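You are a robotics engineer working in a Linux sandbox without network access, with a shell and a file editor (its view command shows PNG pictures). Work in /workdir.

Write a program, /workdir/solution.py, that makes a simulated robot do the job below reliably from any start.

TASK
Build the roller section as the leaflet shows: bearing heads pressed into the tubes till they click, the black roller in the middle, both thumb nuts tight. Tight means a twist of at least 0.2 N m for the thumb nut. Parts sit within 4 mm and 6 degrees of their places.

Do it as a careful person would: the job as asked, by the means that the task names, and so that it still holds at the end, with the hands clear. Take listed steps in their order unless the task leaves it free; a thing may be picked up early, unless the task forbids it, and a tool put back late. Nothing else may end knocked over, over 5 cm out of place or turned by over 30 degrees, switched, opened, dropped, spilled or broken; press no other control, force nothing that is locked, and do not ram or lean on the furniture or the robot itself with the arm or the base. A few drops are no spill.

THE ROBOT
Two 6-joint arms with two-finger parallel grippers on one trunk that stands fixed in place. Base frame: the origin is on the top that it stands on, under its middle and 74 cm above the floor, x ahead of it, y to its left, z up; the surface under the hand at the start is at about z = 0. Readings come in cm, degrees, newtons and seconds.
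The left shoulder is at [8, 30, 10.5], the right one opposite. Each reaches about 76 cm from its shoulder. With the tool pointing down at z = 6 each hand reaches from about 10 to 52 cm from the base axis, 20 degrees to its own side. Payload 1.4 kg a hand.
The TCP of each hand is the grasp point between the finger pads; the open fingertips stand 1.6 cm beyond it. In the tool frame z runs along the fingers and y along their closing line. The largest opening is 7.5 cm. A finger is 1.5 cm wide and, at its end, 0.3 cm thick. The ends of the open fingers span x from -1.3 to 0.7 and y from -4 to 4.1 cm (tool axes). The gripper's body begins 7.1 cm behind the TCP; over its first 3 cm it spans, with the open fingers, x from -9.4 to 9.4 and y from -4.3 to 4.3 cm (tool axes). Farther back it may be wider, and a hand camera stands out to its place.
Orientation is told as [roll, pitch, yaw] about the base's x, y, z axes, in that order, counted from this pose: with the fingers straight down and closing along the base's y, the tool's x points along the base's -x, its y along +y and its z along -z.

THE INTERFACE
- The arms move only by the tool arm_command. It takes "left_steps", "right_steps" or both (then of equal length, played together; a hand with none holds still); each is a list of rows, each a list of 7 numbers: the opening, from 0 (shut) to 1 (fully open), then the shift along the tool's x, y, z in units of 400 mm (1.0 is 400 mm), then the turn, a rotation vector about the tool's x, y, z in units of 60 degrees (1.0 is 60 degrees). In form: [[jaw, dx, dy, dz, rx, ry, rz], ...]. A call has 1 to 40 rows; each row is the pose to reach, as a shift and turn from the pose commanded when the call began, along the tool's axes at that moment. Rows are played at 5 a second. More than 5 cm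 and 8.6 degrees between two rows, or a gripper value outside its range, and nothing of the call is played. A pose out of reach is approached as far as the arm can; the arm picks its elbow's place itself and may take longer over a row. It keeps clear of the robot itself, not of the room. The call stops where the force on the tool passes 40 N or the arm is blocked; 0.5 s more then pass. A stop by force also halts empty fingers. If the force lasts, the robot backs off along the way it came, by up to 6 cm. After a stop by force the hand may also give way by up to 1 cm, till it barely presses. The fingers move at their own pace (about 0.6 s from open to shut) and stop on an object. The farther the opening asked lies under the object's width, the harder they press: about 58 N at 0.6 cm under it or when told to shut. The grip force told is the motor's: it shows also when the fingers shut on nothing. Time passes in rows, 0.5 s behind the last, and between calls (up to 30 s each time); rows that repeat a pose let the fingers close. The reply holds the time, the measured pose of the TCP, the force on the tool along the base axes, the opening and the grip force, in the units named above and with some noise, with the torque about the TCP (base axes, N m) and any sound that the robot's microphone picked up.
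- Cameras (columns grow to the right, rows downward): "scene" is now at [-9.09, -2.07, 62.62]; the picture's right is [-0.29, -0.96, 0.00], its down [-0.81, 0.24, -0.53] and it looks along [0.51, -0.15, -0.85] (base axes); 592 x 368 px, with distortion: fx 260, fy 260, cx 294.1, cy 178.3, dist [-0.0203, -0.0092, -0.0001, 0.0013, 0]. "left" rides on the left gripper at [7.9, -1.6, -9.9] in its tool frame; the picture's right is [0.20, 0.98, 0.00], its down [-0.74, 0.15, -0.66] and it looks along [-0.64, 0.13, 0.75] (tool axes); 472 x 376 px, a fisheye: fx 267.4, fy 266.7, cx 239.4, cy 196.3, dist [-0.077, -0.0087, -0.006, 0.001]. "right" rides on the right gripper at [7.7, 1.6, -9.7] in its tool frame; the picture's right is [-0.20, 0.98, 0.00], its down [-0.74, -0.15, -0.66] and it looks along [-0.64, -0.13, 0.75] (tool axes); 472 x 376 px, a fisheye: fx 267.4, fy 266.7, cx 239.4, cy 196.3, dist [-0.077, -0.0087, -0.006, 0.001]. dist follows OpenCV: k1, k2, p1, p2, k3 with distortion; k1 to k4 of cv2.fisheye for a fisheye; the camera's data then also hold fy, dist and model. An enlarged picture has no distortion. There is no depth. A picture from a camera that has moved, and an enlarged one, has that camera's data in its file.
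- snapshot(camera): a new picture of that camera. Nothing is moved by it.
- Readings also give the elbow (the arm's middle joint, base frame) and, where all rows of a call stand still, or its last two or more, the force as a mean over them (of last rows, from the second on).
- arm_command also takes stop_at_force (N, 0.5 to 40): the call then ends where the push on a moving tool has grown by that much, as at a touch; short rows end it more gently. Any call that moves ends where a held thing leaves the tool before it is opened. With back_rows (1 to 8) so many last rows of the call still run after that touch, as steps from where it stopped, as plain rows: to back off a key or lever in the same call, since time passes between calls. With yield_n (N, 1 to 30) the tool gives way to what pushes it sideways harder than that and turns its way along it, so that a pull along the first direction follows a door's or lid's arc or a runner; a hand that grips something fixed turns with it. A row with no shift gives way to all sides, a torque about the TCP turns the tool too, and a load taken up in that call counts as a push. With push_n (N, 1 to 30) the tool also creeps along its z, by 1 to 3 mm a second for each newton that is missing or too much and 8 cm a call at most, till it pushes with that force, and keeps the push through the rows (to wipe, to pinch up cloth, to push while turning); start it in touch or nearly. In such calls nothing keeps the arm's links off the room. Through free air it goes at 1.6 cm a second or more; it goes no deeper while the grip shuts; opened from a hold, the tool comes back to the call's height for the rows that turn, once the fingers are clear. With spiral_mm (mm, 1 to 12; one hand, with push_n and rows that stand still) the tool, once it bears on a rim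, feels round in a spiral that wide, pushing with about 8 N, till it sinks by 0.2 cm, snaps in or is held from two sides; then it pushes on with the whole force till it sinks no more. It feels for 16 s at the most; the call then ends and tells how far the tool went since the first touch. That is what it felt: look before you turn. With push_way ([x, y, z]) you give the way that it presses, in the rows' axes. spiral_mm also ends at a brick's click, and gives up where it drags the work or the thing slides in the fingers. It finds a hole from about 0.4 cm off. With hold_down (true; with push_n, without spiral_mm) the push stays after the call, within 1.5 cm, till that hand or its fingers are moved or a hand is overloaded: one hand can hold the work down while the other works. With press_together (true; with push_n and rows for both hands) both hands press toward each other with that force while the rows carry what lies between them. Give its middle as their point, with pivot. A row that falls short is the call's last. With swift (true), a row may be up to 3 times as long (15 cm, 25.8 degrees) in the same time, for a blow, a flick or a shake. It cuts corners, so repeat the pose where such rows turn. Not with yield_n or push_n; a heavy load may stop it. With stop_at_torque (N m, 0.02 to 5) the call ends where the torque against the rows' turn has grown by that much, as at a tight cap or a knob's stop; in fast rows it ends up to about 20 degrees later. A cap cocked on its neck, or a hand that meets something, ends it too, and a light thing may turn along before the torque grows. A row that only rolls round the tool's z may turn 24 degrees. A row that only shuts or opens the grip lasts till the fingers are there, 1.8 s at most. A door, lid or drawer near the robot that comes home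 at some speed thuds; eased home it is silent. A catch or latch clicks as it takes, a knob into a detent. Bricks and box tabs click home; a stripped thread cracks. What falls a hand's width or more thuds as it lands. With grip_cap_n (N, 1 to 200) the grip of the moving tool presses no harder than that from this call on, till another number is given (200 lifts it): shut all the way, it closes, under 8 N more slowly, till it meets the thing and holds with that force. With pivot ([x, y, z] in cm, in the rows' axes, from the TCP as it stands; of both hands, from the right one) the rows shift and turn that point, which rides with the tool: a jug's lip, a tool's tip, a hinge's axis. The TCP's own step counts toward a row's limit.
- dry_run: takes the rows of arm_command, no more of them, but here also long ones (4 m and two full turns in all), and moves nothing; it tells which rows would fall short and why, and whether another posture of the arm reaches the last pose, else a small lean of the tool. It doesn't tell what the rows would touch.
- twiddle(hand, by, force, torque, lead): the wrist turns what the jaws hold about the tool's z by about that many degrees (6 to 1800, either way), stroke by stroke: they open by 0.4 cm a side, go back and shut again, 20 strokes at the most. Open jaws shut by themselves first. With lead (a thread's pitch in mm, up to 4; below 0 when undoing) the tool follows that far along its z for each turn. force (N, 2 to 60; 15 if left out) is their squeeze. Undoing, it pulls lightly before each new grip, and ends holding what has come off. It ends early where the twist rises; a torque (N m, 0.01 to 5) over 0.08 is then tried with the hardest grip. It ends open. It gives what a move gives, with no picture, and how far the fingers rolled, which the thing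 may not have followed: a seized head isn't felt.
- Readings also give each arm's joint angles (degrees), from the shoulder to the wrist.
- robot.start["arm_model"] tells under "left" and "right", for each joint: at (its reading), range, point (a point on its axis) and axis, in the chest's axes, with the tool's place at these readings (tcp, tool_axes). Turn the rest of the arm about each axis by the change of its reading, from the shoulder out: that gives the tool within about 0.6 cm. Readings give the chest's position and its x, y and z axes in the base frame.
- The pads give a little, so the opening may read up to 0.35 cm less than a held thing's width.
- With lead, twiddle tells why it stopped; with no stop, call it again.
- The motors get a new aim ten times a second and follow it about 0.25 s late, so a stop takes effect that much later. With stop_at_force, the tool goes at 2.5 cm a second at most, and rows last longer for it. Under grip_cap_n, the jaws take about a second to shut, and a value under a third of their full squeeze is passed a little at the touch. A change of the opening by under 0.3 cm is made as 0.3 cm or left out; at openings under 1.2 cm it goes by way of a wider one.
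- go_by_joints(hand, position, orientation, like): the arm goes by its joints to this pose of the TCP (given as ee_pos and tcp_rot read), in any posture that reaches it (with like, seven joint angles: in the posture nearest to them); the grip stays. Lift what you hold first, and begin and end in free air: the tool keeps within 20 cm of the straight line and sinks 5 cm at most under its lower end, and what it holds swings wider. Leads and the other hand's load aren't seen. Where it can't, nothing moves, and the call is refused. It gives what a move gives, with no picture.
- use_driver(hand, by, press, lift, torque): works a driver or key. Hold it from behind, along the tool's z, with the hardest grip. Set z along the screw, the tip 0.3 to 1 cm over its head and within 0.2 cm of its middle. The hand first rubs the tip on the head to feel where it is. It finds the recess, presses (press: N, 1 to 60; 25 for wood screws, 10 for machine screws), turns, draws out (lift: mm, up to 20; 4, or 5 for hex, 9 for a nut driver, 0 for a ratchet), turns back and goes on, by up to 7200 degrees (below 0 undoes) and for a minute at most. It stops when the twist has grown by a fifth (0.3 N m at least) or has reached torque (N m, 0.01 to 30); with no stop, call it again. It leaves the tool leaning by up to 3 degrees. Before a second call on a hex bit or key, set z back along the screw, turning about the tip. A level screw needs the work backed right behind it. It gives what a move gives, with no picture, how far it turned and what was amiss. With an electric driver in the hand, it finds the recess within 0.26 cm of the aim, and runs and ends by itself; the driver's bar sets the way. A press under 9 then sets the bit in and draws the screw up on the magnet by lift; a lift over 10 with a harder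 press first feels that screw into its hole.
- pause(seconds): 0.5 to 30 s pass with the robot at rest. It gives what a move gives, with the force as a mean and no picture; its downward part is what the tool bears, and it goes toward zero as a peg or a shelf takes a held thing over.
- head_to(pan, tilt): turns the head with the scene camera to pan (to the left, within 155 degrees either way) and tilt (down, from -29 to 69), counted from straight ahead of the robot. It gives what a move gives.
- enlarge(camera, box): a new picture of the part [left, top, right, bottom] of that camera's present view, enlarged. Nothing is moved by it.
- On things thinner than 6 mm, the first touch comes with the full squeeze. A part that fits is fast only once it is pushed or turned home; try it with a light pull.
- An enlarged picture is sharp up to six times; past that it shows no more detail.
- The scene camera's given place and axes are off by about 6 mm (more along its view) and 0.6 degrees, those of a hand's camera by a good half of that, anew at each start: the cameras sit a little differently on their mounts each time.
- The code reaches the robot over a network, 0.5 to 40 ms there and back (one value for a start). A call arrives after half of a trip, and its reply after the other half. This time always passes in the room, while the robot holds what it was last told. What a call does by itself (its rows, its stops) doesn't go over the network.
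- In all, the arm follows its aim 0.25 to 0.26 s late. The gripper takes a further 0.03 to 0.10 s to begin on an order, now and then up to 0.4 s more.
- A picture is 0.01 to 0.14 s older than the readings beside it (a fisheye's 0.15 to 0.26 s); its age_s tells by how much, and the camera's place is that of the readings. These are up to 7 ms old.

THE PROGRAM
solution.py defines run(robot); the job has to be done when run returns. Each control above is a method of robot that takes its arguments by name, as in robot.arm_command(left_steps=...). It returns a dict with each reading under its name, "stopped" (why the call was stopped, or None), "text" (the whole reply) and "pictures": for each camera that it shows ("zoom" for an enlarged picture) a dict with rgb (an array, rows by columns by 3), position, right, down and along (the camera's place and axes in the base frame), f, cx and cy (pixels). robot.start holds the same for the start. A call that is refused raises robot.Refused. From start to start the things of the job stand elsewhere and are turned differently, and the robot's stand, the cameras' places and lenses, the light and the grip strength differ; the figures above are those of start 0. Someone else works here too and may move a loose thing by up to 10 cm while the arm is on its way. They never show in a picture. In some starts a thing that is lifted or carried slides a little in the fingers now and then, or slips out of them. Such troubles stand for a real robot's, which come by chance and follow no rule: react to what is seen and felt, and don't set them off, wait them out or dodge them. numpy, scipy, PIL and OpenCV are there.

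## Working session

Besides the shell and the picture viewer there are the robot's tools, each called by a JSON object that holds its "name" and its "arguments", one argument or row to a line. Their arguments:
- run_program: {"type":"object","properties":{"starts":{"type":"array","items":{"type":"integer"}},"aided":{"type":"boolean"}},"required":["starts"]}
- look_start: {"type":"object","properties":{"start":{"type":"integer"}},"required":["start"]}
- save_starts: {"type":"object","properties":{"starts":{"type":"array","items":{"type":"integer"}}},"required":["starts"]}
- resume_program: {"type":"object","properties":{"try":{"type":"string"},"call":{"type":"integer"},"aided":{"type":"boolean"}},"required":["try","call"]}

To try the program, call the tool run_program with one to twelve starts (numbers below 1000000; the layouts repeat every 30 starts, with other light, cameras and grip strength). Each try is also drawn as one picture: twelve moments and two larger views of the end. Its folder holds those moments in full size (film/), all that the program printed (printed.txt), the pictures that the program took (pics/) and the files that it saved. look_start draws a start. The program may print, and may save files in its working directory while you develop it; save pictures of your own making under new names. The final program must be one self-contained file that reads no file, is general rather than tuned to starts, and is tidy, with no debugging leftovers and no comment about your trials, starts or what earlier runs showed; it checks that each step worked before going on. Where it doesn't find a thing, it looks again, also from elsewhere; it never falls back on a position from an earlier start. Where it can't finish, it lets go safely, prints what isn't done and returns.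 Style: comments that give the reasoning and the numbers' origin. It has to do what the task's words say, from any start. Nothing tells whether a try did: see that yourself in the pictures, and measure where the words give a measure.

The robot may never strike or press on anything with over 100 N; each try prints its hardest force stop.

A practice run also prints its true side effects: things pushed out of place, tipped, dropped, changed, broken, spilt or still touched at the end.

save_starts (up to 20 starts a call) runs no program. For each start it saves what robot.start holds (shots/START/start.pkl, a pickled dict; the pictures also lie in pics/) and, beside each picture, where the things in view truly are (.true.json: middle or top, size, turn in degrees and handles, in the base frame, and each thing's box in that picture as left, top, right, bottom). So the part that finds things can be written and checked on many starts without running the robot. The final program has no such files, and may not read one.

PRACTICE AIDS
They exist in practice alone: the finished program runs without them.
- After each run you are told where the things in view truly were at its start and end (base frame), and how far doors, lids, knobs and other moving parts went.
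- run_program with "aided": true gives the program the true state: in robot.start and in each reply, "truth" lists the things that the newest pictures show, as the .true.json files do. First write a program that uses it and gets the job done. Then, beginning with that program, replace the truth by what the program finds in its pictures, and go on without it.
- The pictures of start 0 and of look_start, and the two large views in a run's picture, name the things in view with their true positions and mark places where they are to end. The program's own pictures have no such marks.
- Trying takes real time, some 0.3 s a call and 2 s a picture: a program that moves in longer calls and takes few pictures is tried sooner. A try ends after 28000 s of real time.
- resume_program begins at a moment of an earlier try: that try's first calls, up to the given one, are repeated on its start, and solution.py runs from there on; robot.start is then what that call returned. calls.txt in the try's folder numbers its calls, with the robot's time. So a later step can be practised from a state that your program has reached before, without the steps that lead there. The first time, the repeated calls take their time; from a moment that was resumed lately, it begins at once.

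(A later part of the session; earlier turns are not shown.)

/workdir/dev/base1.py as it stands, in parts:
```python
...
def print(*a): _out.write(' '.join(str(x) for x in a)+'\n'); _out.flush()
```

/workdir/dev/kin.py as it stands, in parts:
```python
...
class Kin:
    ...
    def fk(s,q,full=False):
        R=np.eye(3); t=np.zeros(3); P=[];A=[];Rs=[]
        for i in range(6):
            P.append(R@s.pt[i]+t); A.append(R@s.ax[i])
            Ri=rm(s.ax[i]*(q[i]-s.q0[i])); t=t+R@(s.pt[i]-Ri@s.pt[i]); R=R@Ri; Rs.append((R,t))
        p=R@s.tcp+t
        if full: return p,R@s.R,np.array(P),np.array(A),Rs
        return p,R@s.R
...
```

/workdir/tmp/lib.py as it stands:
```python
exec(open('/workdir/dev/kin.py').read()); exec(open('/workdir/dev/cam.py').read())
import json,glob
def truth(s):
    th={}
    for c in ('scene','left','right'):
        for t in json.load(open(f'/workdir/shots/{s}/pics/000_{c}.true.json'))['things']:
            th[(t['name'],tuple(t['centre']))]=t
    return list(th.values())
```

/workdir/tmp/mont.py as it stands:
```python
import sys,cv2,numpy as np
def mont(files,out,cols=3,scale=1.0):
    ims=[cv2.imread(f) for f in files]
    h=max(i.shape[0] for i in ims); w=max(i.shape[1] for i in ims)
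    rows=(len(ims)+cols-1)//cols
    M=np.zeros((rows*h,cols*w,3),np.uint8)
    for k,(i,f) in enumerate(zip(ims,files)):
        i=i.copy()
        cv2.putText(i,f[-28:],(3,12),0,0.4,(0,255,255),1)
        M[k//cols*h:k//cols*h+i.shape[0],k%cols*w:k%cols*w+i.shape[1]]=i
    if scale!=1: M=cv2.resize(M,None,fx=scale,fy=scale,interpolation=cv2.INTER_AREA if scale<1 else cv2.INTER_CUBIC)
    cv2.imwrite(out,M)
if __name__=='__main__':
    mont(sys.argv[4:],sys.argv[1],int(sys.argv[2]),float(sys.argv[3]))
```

View /workdir/tmp/m.png

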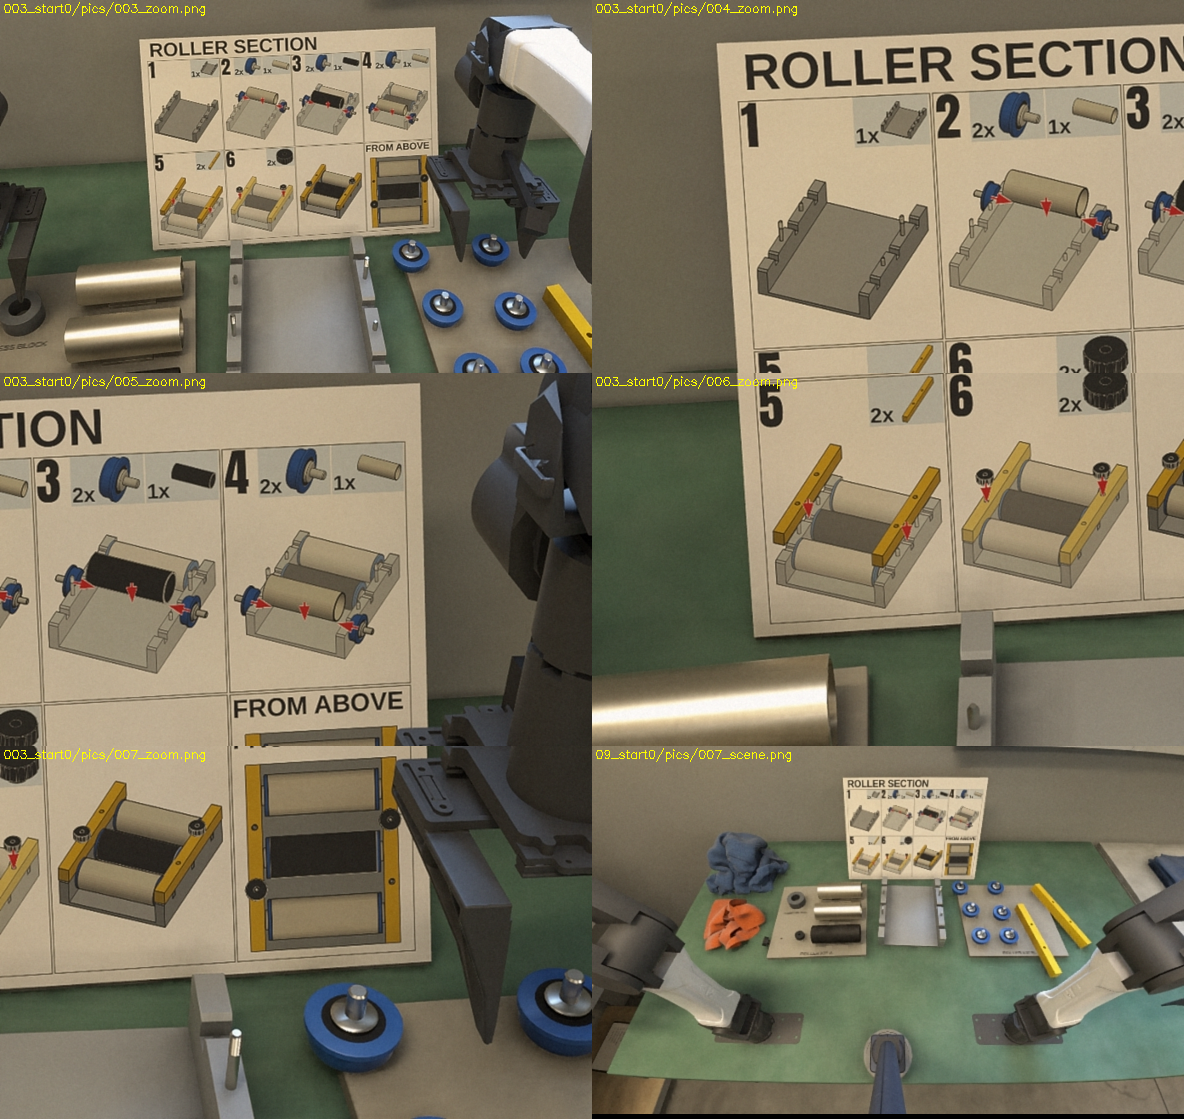

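View /workdir/tmp/m2.png

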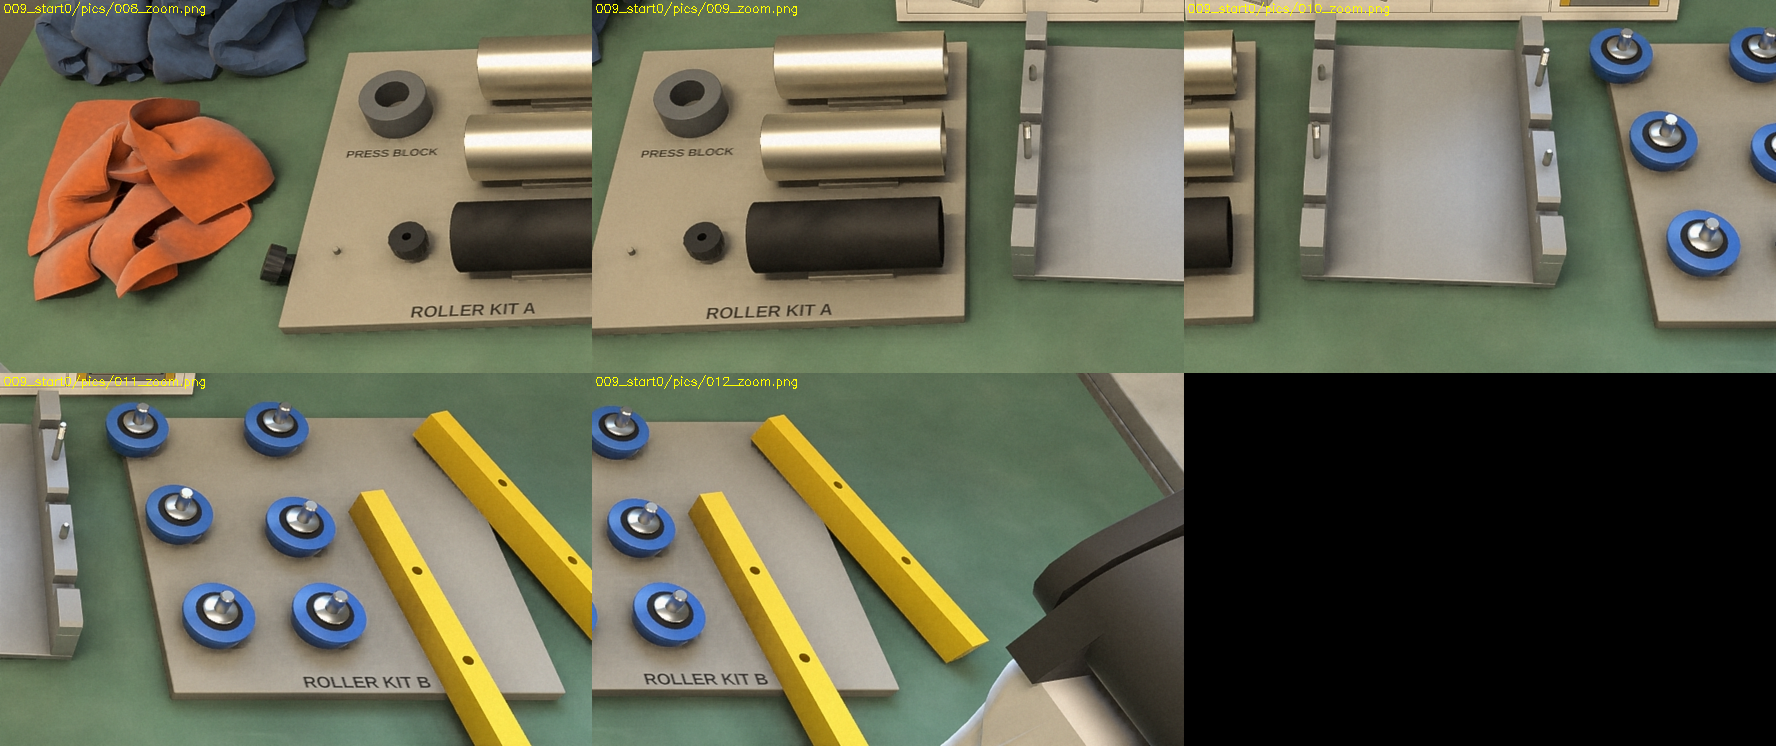

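```bash
cd /workdir; cat > tmp/b1.py <<'E'
import pickle,numpy as np,sys
sys.path.insert(0,'dev')
from kin import *
for s in (0,5):
    st=pickle.load(open(f'shots/{s}/start.pkl','rb'))
    print(st.keys())
    for h in ('left','right'):
        K=Kin(st,h)
        q=np.array([0,0,90,0,90,0.])
        p,R,P,A,_=K.fk(q,True)
        print(h,'rng',K.rng.tolist()); print(np.c_[P,A].round(3)); print(p,R.round(3).tolist())
    print(st['chest position'],st['chest axes'])
E
python tmp/b1.py; cat tmp/cal0.py; cat tmp/tr.py; python tmp/tr.py | head -70
```

```text
dict_keys(['stopped', 'text', 'time_s', 'left_ee_pos', 'left_tcp_rot', 'left_contact_force', 'left_moment', 'left_grip_width', 'left_finger_force', 'left_joint angles', 'left_elbow', 'right_ee_pos', 'right_tcp_rot', 'right_contact_force', 'right_moment', 'right_grip_width', 'right_finger_force', 'right_joint angles', 'right_elbow', 'chest position', 'chest axes', 'head pan, tilt', 'pictures', 'arm_model'])
left rng [[-148.0, 173.0], [-88.0, 118.0], [2.0, 175.0], [-88.0, 88.0], [2.0, 178.0], [-118.0, 118.0]]
[[ 5.99 30.01  6.41  0.    0.   -1.  ]
 [ 7.99 30.01 10.5   0.    1.    0.  ]
 [ 7.99 30.   36.9   0.    1.    0.  ]
 [32.48 30.01 42.9   0.    1.    0.  ]
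 [39.88 30.01 46.86  0.   -0.    1.  ]
 [43.41 30.01 42.91 -1.    0.    0.  ]]
[56.51 30.01 38.51] [[-0.0, 0.0, 1.0], [0.0, 1.0, -0.0], [-1.0, 0.0, -0.0]]
right rng [[-148.0, 173.0], [-88.0, 118.0], [2.0, 175.0], [-88.0, 88.0], [2.0, 178.0], [-118.0, 118.0]]
[[  5.99 -29.99   6.41   0.     0.     1.  ]
 [  7.99 -29.99  10.5    0.     1.     0.  ]
 [  7.99 -29.99  36.9    0.     1.     0.  ]
 [ 32.49 -29.99  42.91   0.     1.    -0.  ]
 [ 39.89 -29.99  46.86   0.    -0.    -1.  ]
 [ 43.42 -29.99  42.91   1.    -0.     0.  ]]
[ 56.52 -30.    38.51] [[-0.0, 0.0, 1.0], [0.0, 1.0, -0.0], [-1.0, 0.0, -0.0]]
[-0.01, 0.01, 10.5] [[1.0, 0.0, 0.0], [0.0, 1.0, 0.0], [0.0, 0.0, 1.0]]
dict_keys(['stopped', 'text', 'time_s', 'left_ee_pos', 'left_tcp_rot', 'left_contact_force', 'left_moment', 'left_grip_width', 'left_finger_force', 'left_joint angles', 'left_elbow', 'right_ee_pos', 'right_tcp_rot', 'right_contact_force', 'right_moment', 'right_grip_width', 'right_finger_force', 'right_joint angles', 'right_elbow', 'chest position', 'chest axes', 'head pan, tilt', 'pictures', 'arm_model'])
left rng [[-148.0, 173.0], [-88.0, 118.0], [2.0, 175.0], [-88.0, 88.0], [2.0, 178.0], [-118.0, 118.0]]
[[ 6.01 29.99  6.41  0.    0.   -1.  ]
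 [ 8.01 29.99 10.5   0.    1.    0.  ]
 [ 8.01 29.99 36.9   0.    1.   -0.  ]
 [32.51 29.99 42.9   0.    1.   -0.  ]
 [39.9  29.99 46.85  0.   -0.    1.  ]
 [43.44 29.99 42.9  -1.    0.    0.  ]]
[56.53 29.98 38.5 ] [[0.0, 0.0, 1.0], [-0.0, 1.0, -0.0], [-1.0, -0.0, 0.0]]
right rng [[-148.0, 173.0], [-88.0, 118.0], [2.0, 175.0], [-88.0, 88.0], [2.0, 178.0], [-118.0, 118.0]]
[[  6.01 -30.01   6.41   0.     0.     1.  ]
 [  8.01 -30.01  10.5   -0.     1.     0.  ]
 [  8.01 -30.01  36.9   -0.     1.    -0.  ]
 [ 32.5  -30.    42.91  -0.     1.    -0.  ]
 [ 39.91 -30.01  46.86   0.    -0.    -1.  ]
 [ 43.44 -30.01  42.91   1.     0.     0.  ]]
[ 56.53 -30.01  38.52] [[0.0, -0.0, 1.0], [0.0, 1.0, 0.0], [-1.0, 0.0, 0.0]]
[0.01, -0.01, 10.5] [[1.0, 0.0, 0.0], [0.0, 1.0, 0.0], [0.0, 0.0, 1.0]]
exec(open('/workdir/tmp/lib.py').read())
from scipy.optimize import least_squares
D=pickle.load(open('/workdir/tmp/pnp2.pkl','rb')); K=Kin(pickle.load(open(f'/workdir/shots/0/start.pkl','rb')),'right')
PLAY=np.array([.2,.06,.04,.1,.13,.25])
def mod(x,q,qc,c):
    p0,R0_=K.fk(q); p1,R1=K.fk(q+x[:6]+PLAY*np.tanh((q-qc)*4)); p1=p1+x[12:15]; R1=rm(x[15:18])@R1
    return p1+R1@(R0_.T@(c[0]-p0)+x[6:9]),R1@rm(x[9:12])@R0_.T@c[1]
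def f(x):
    o=[]
    for q,c,ct,qc in D[0]:
        a,b=mod(x,q,qc,c); o.append(np.r_[(a-ct[0])/.05,rv(b@ct[1].T)/.15])
    return np.r_[np.ravel(o),x[:6]/3,x[6:9]/.5,x[9:12]/.4,x[12:15]/3,x[15:]/.5]
X0=least_squares(f,np.zeros(18),loss='soft_l1').x
def cams(run,dz=0):
    log=pickle.load(open(f'/workdir/runs/{run}/log.pkl','rb')); o=[]
    for n,k,r in log:
        if k.get('camera')=='right':
            c=Cam(list(r['pictures'].values())[0]); q=np.array(r['_read']['right_joint angles'])[I6]
            c.p,c.R=mod(X0,q,K.ik(*r['_cmd']['right'],q)[0],(c.p,c.R)); c.p=c.p+[0,0,dz]; o.append(c)
    return o
def tri(obs):
    A=np.zeros((3,3)); b=np.zeros(3)
    for c,uv in obs:
        d=c.ray(uv); M=np.eye(3)-np.outer(d,d); A+=M; b+=M@c.p
    P=np.linalg.solve(A,b); return P,[round(float(np.linalg.norm(c.proj(P)-uv)),1) for c,uv in obs]
import json,glob,sys
for s in range(20):
    th={}
    for c in ('scene','left','right'):
        for t in json.load(open(f'shots/{s}/pics/000_{c}.true.json'))['things']:
            th[(t['name'],tuple(t['centre']))]=t
    print('---',s)
    by={}
    for (n,c),t in sorted(th.items()):
        by.setdefault(n,[]).append(f"{c[0]},{c[1]},{c[2]}" + (f" y{t.get('yaw',0):.0f}" if n not in('bearing head','thumb nut') else '') + (f" T{t.get('tilt',0)}" if t.get('tilt',0) not in (0,90) or (t.get('tilt',0)==90 and 'tube' not in n) else ''))
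    print(' | '.join(n.replace('roller ','').replace('bearing ','')+': '+'; '.join(v) for n,v in by.items()))
--- 0
board: 37.5,-35.5,0.6 y-90 | head: 30.0,-33.5,3.1; 30.0,-25.7,3.1; 38.0,-33.5,3.1; 39.2,-24.6,3.1; 48.0,-22.8,3.1; 48.1,-34.1,3.1 | frame: 39.2,-6.9,4.4 y-92 | rubber tube: 29.9,14.0,3.7 y2 | side guide: 29.4,-40.9,2.4 y98; 37.9,-50.7,2.1 y113 T10 | steel tube: 37.9,14.3,3.7 y2; 45.9,14.6,3.7 y2 | thumb nut: 28.9,34.0,1.2 T57; 30.1,24.5,2.1 | tube board: 37.3,19.8,1.8 y-88
--- 1
board: 32.5,-40.5,0.6 y-90 | head: 20.5,-30.0,3.1; 21.9,-38.2,3.1; 33.0,-38.5,3.1; 34.2,-28.9,3.1; 41.0,-38.5,3.1; 41.0,-30.7,3.1 | orange wiper: 30.2,40.7,1.9 y0 | frame: 31.8,-12.8,4.4 y-102 | rubber tube: 26.2,8.2,3.7 y2 | side guide: 27.0,-53.8,2.4 y113; 33.0,-45.7,2.4 y-90 | steel tube: 34.2,8.5,3.7 y2; 42.2,8.7,3.7 y2 | thumb nut: 28.4,18.0,2.1; 37.4,27.5,2.1
--- 2
board: 37.5,-35.5,0.6 y-90 | head: 29.6,-38.9,3.1; 30.0,-25.7,3.1; 38.0,-33.5,3.1; 38.0,-25.7,3.1; 45.5,-30.4,3.1; 48.4,-22.9,3.1 | frame: 38.6,-9.0,4.4 y-90 | rubber tube: 29.7,15.0,3.7 y-2 | side guide: 23.3,-36.8,1.2 y0; 48.5,-40.6,2.4 y-90 | steel tube: 37.7,14.7,3.7 y-2; 45.7,14.3,3.7 y-2 | thumb nut: 33.1,25.3,2.1; 40.6,37.9,0.9 T180 | tube board: 37.6,20.2,1.8 y-92
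--- 3
board: 31.7,-31.1,0.6 y-93 | head: 20.0,-21.4,3.1; 24.3,-28.7,3.1; 29.3,-21.5,3.1; 32.3,-29.1,3.1; 40.3,-29.5,3.1; 40.7,-21.7,3.1 | frame: 34.3,-4.5,4.4 y-86 | rubber tube: 26.0,19.7,3.7 y0 | side guide: 31.9,-36.3,2.4 y-93; 37.6,-42.6,2.4 y100 | steel tube: 34.0,19.8,3.7 y0; 42.0,19.8,3.7 y0 | thumb nut: 28.0,31.1,2.1; 33.8,34.0,2.1 | tube board: 33.6,25.3,1.8 y-90
--- 4
board: 36.4,-36.0,0.6 y-97 | head: 25.3,-32.0,3.1; 30.0,-25.4,3.1; 35.0,-34.8,3.1; 38.0,-26.3,3.1; 45.0,-35.0,3.1; 49.3,-28.4,3.1 | frame: 37.9,-7.1,4.4 y-82 | rubber tube: 29.6,16.1,3.7 y1 | side guide: 29.0,-45.5,2.4 y94; 36.3,-41.2,2.4 y-97 | steel tube: 37.6,16.3,3.7 y1; 45.6,16.4,3.7 y1 | thumb nut: 25.8,32.4,2.1; 30.1,26.6,2.1 | tube board: 37.2,21.7,1.8 y-89
--- 5
board: 37.3,-36.0,0.6 y-89 | head: 25.8,-23.0,3.1; 29.8,-34.1,3.1; 35.0,-25.5,3.1; 37.8,-34.0,3.1; 44.5,-35.1,3.1; 48.7,-23.9,3.1 | frame: 38.2,-6.0,4.4 y-84 | rubber tube: 29.8,14.1,3.7 y2 | side guide: 37.8,-41.2,2.4 y-89; 37.9,-46.7,2.4 y-89 | steel tube: 37.8,14.4,3.7 y2; 45.8,14.6,3.7 y2 | thumb nut: 29.4,34.2,1.1 T19; 30.2,24.7,2.1 | tube board: 37.3,19.9,1.8 y-88
--- 6
board: 32.5,-35.5,0.6 y-90 | head: 19.8,-23.2,3.1; 25.0,-33.5,3.1; 33.0,-33.5,3.1; 33.0,-25.7,3.1; 40.1,-35.2,3.1; 44.0,-26.9,3.1 | frame: 28.5,-6.9,4.4 y-81 | rubber tube: 24.8,14.0,3.7 y0 | side guide: 33.0,-40.7,2.4 y-90; 35.4,-52.1,1.2 y-90 | steel tube: 32.8,14.0,3.7 y0; 40.8,14.0,3.7 y0 | thumb nut: 27.9,32.7,2.1; 28.4,26.5,2.1 | tube board: 32.5,19.5,1.8 y-90
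--- 7
board: 37.1,-36.5,0.6 y-87 | head: 29.2,-27.0,3.1; 29.5,-34.8,3.1; 37.1,-36.3,3.1; 37.2,-26.6,3.1; 45.1,-26.3,3.1; 47.8,-34.4,3.1 | frame: 35.5,-7.8,4.4 y110 | rubber tube: 29.8,14.0,3.7 y0 | side guide: 37.8,-41.6,2.4 y-87; 38.1,-47.1,2.4 y-87 | steel tube: 37.8,14.0,3.7 y0; 45.8,14.0,3.7 y0 | thumb nut: 31.2,25.4,2.1; 41.0,32.0,2.1 | tube board: 37.5,19.5,1.8 y-90
--- 8
board: 32.5,-40.5,0.6 y-90 | head: 23.5,-29.2,3.1; 25.0,-38.5,3.1; 33.0,-38.5,3.1; 33.2,-25.8,2.7 T35; 41.0,-38.5,3.1; 41.0,-30.7,3.1 | orange wiper: 30.2,40.7,1.9 y0 | frame: 31.5,-13.0,4.4 y-90 | rubber tube: 25.9,9.1,3.7 y-1 | side guide: 33.0,-45.7,2.4 y-90; 35.0,-55.4,2.2 y117 T10 | steel tube: 33.9,8.9,3.7 y-1; 41.9,8.8,3.7 y-1 | thumb nut: 22.0,24.4,2.1; 35.6,21.6,2.1
--- 9
board: 32.5,-25.5,0.6 y-90 | head: 19.7,-22.5,3.1; 21.5,-14.6,3.1; 26.9,-24.7,3.1; 33.0,-15.7,3.1; 41.0,-23.5,3.1; 41.0,-15.7,3.1 | frame: 33.5,-0.8,4.4 y-90 | rubber tube: 26.3,24.2,3.7 y1 | side guide: 33.0,-36.2,2.4 y-90; 42.5,-31.3,2.4 y-90 | steel tube: 34.3,24.3,3.7 y1; 42.3,24.5,3.7 y1 | thumb nut: 23.5,41.3,2.1; 34.2,35.6,2.1 | tube board: 33.9,29.8,1.8 y-89
--- 10
board: 32.5,-30.5,0.6 y-90 | head: 21.5,-29.7,3.1; 25.0,-20.7,3.1; 33.0,-28.5,3.1; 33.0,-20.7,3.1; 41.0,-20.7,3.1; 42.2,-29.4,3.1 | frame: 35.0,-3.8,4.4 y-82 | rubber tube: 26.2,20.6,3.7 y-1 | side guide: 27.3,-46.9,1.2 y-91; 33.0,-35.7,2.4 y-90 | steel tube: 34.2,20.5,3.7 y-1; 42.2,20.4,3.7 y-1 | thumb nut: 21.3,37.5,2.1; 32.6,30.6,2.1 | tube board: 33.9,26.0,1.8 y-91
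--- 11
board: 36.0,-35.0,0.6 y-100 | head: 29.0,-31.8,3.1; 30.4,-24.1,3.1; 36.9,-33.2,3.1; 38.2,-25.5,3.1; 44.7,-34.6,3.1; 47.8,-24.4,3.1 | frame: 34.4,-5.6,4.4 y-88 | rubber tube: 30.2,15.2,3.7 y3 | side guide: 35.6,-40.3,2.4 y-100; 42.4,-48.7,2.4 y-121 | steel tube: 38.2,15.6,3.7 y3; 46.2,16.0,3.7 y3 | thumb nut: 30.4,25.7,2.1; 36.3,32.6,2.1 | tube board: 37.6,21.1,1.8 y-87
--- 12
board: 36.6,-24.7,0.6 y-89 | head: 29.0,-15.1,3.1; 29.1,-22.9,3.1; 37.0,-14.9,3.1; 37.4,-24.0,3.1; 45.0,-14.8,3.1; 45.8,-23.1,3.1 | frame: 39.7,1.3,4.4 y-88 | rubber tube: 29.8,24.6,3.7 y1 | side guide: 32.2,-37.1,2.4 y100; 37.2,-29.9,2.4 y-89 | steel tube: 37.8,24.7,3.7 y1; 45.8,24.8,3.7 y1 | thumb nut: 35.7,39.9,2.1; 48.3,34.1,2.1 | tube board: 37.4,30.2,1.8 y-89
--- 13
board: 31.2,-35.8,0.6 y-87 | head: 22.0,-25.2,3.1; 23.6,-34.3,3.1; 31.1,-26.0,3.1; 31.6,-33.8,3.1; 39.1,-25.6,3.1; 39.6,-33.3,3.1 | frame: 37.2,-6.7,4.4 y-1 | rubber tube: 24.5,15.6,3.7 y1 | side guide: 32.0,-41.0,2.4 y-87; 39.5,-47.4,2.4 y95 | steel tube: 32.5,15.8,3.7 y1; 40.5,16.0,3.7 y1 | thumb nut: 24.9,26.1,2.1; 27.9,31.6,2.1 | tube board: 32.1,21.3,1.8 y-89
--- 14
head: 26.4,-30.0,3.1; 30.0,-38.5,3.1; 38.0,-38.5,3.1; 38.0,-30.7,3.1; 46.0,-38.5,3.1; 48.2,-30.9,3.1 | orange wiper: 35.2,40.7,1.9 y0 | frame: 25.7,-12.8,4.4 y174 | rubber tube: 30.1,9.4,3.7 y3 | side guide: 34.7,-55.8,2.1 y-68 T10; 38.0,-45.7,2.4 y-90 | steel tube: 38.0,9.8,3.7 y3; 46.0,10.2,3.7 y3 | thumb nut: 23.0,22.9,1.3 T64; 36.5,21.0,2.1 | tube board: 37.4,15.3,1.8 y-87
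--- 15
head: 30.0,-40.3,3.1; 30.0,-30.7,3.1; 37.8,-38.7,3.1; 40.4,-31.6,3.1; 46.5,-41.2,3.1; 49.3,-30.0,3.1 | orange wiper: 35.2,40.7,1.9 y0 | frame: 28.0,-13.2,4.4 y103 | rubber tube: 30.6,8.5,3.7 y1 | side guide: 37.6,-51.4,2.4 y-91; 37.7,-45.9,2.4 y-91 | steel tube: 38.6,8.7,3.7 y2; 46.6,8.9,3.7 y2 | thumb nut: 26.5,26.9,2.1; 30.9,19.0,2.1 | tube board: 38.1,14.2,1.8 y-88
--- 16
board: 37.5,-25.5,0.6 y-90 | head: 24.8,-22.6,3.1; 30.0,-15.7,3.1; 38.0,-15.7,3.1; 38.7,-25.1,3.1; 46.0,-23.5,3.1; 46.0,-15.7,3.1 | frame: 34.0,2.7,4.4 y-99 | rubber tube: 29.8,24.0,3.7 y0 | side guide: 38.0,-30.7,2.4 y-90; 44.4,-37.2,2.4 y75 | steel tube: 37.8,24.0,3.7 y0; 45.8,24.0,3.7 y0 | thumb nut: 33.6,44.7,0.9; 38.5,36.5,2.1 | tube board: 37.5,29.5,1.8 y-90
--- 17
board: 37.0,-20.9,0.6 y-92 | head: 29.6,-18.7,3.1; 29.8,-10.9,3.1; 37.6,-18.9,3.1; 37.8,-11.1,3.1; 45.6,-19.1,3.1; 48.7,-8.2,3.1 | frame: 37.4,8.6,4.4 y-93 | rubber tube: 29.8,29.0,3.7 y0 | side guide: 28.3,-25.6,2.4 y93; 35.2,-36.9,0.9 y179 T90 | steel tube: 37.8,29.0,3.7 y0; 45.8,29.0,3.7 y0 | thumb nut: 22.8,46.4,1.1 T48; 30.5,39.5,2.1 | tube board: 37.5,34.5,1.8 y-90
--- 18
board: 37.5,-25.5,0.6 y-90 | head: 23.3,-14.3,2.7 T33; 30.0,-23.5,3.1; 38.0,-23.5,3.1; 38.0,-15.7,3.1; 46.0,-23.5,3.1; 46.0,-15.7,3.1 | frame: 25.9,1.4,4.4 y91 | rubber tube: 29.8,24.0,3.7 y0 | side guide: 38.0,-36.2,2.4 y-90; 41.1,-31.3,2.4 y-88 | steel tube: 37.8,24.0,3.7 y0; 45.8,24.0,3.7 y0 | thumb nut: 23.4,41.2,1.1 T17; 30.5,34.5,2.1 | tube board: 37.5,29.5,1.8 y-90
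--- 19
board: 37.5,-40.5,0.6 y-90 | head: 30.0,-38.5,3.1; 30.0,-30.7,3.1; 38.0,-38.5,3.1; 38.0,-30.7,3.1; 46.0,-38.5,3.1; 46.2,-29.5,3.1 | orange wiper: 35.2,40.7,1.9 y0 | frame: 36.9,-13.4,4.4 y-98 | rubber tube: 29.8,10.1,3.7 y-1 | side guide: 38.0,-51.2,2.4 y-90; 38.0,-45.7,2.4 y-90 | steel tube: 37.8,9.9,3.7 y-1; 45.8,9.7,3.7 y-1 | thumb nut: 23.4,26.7,1.1 T48; 30.7,20.6,2.1
```

```bash
cd /workdir; python tmp/mont.py tmp/m.png 4 0.8 runs/008_start0/pics/0{04,06,08,10,14,15,16,20,21,22,23,24,26,27,28,31,32,33,34,35,36,41,42,43}_*.png
```

```text
(no output)
```

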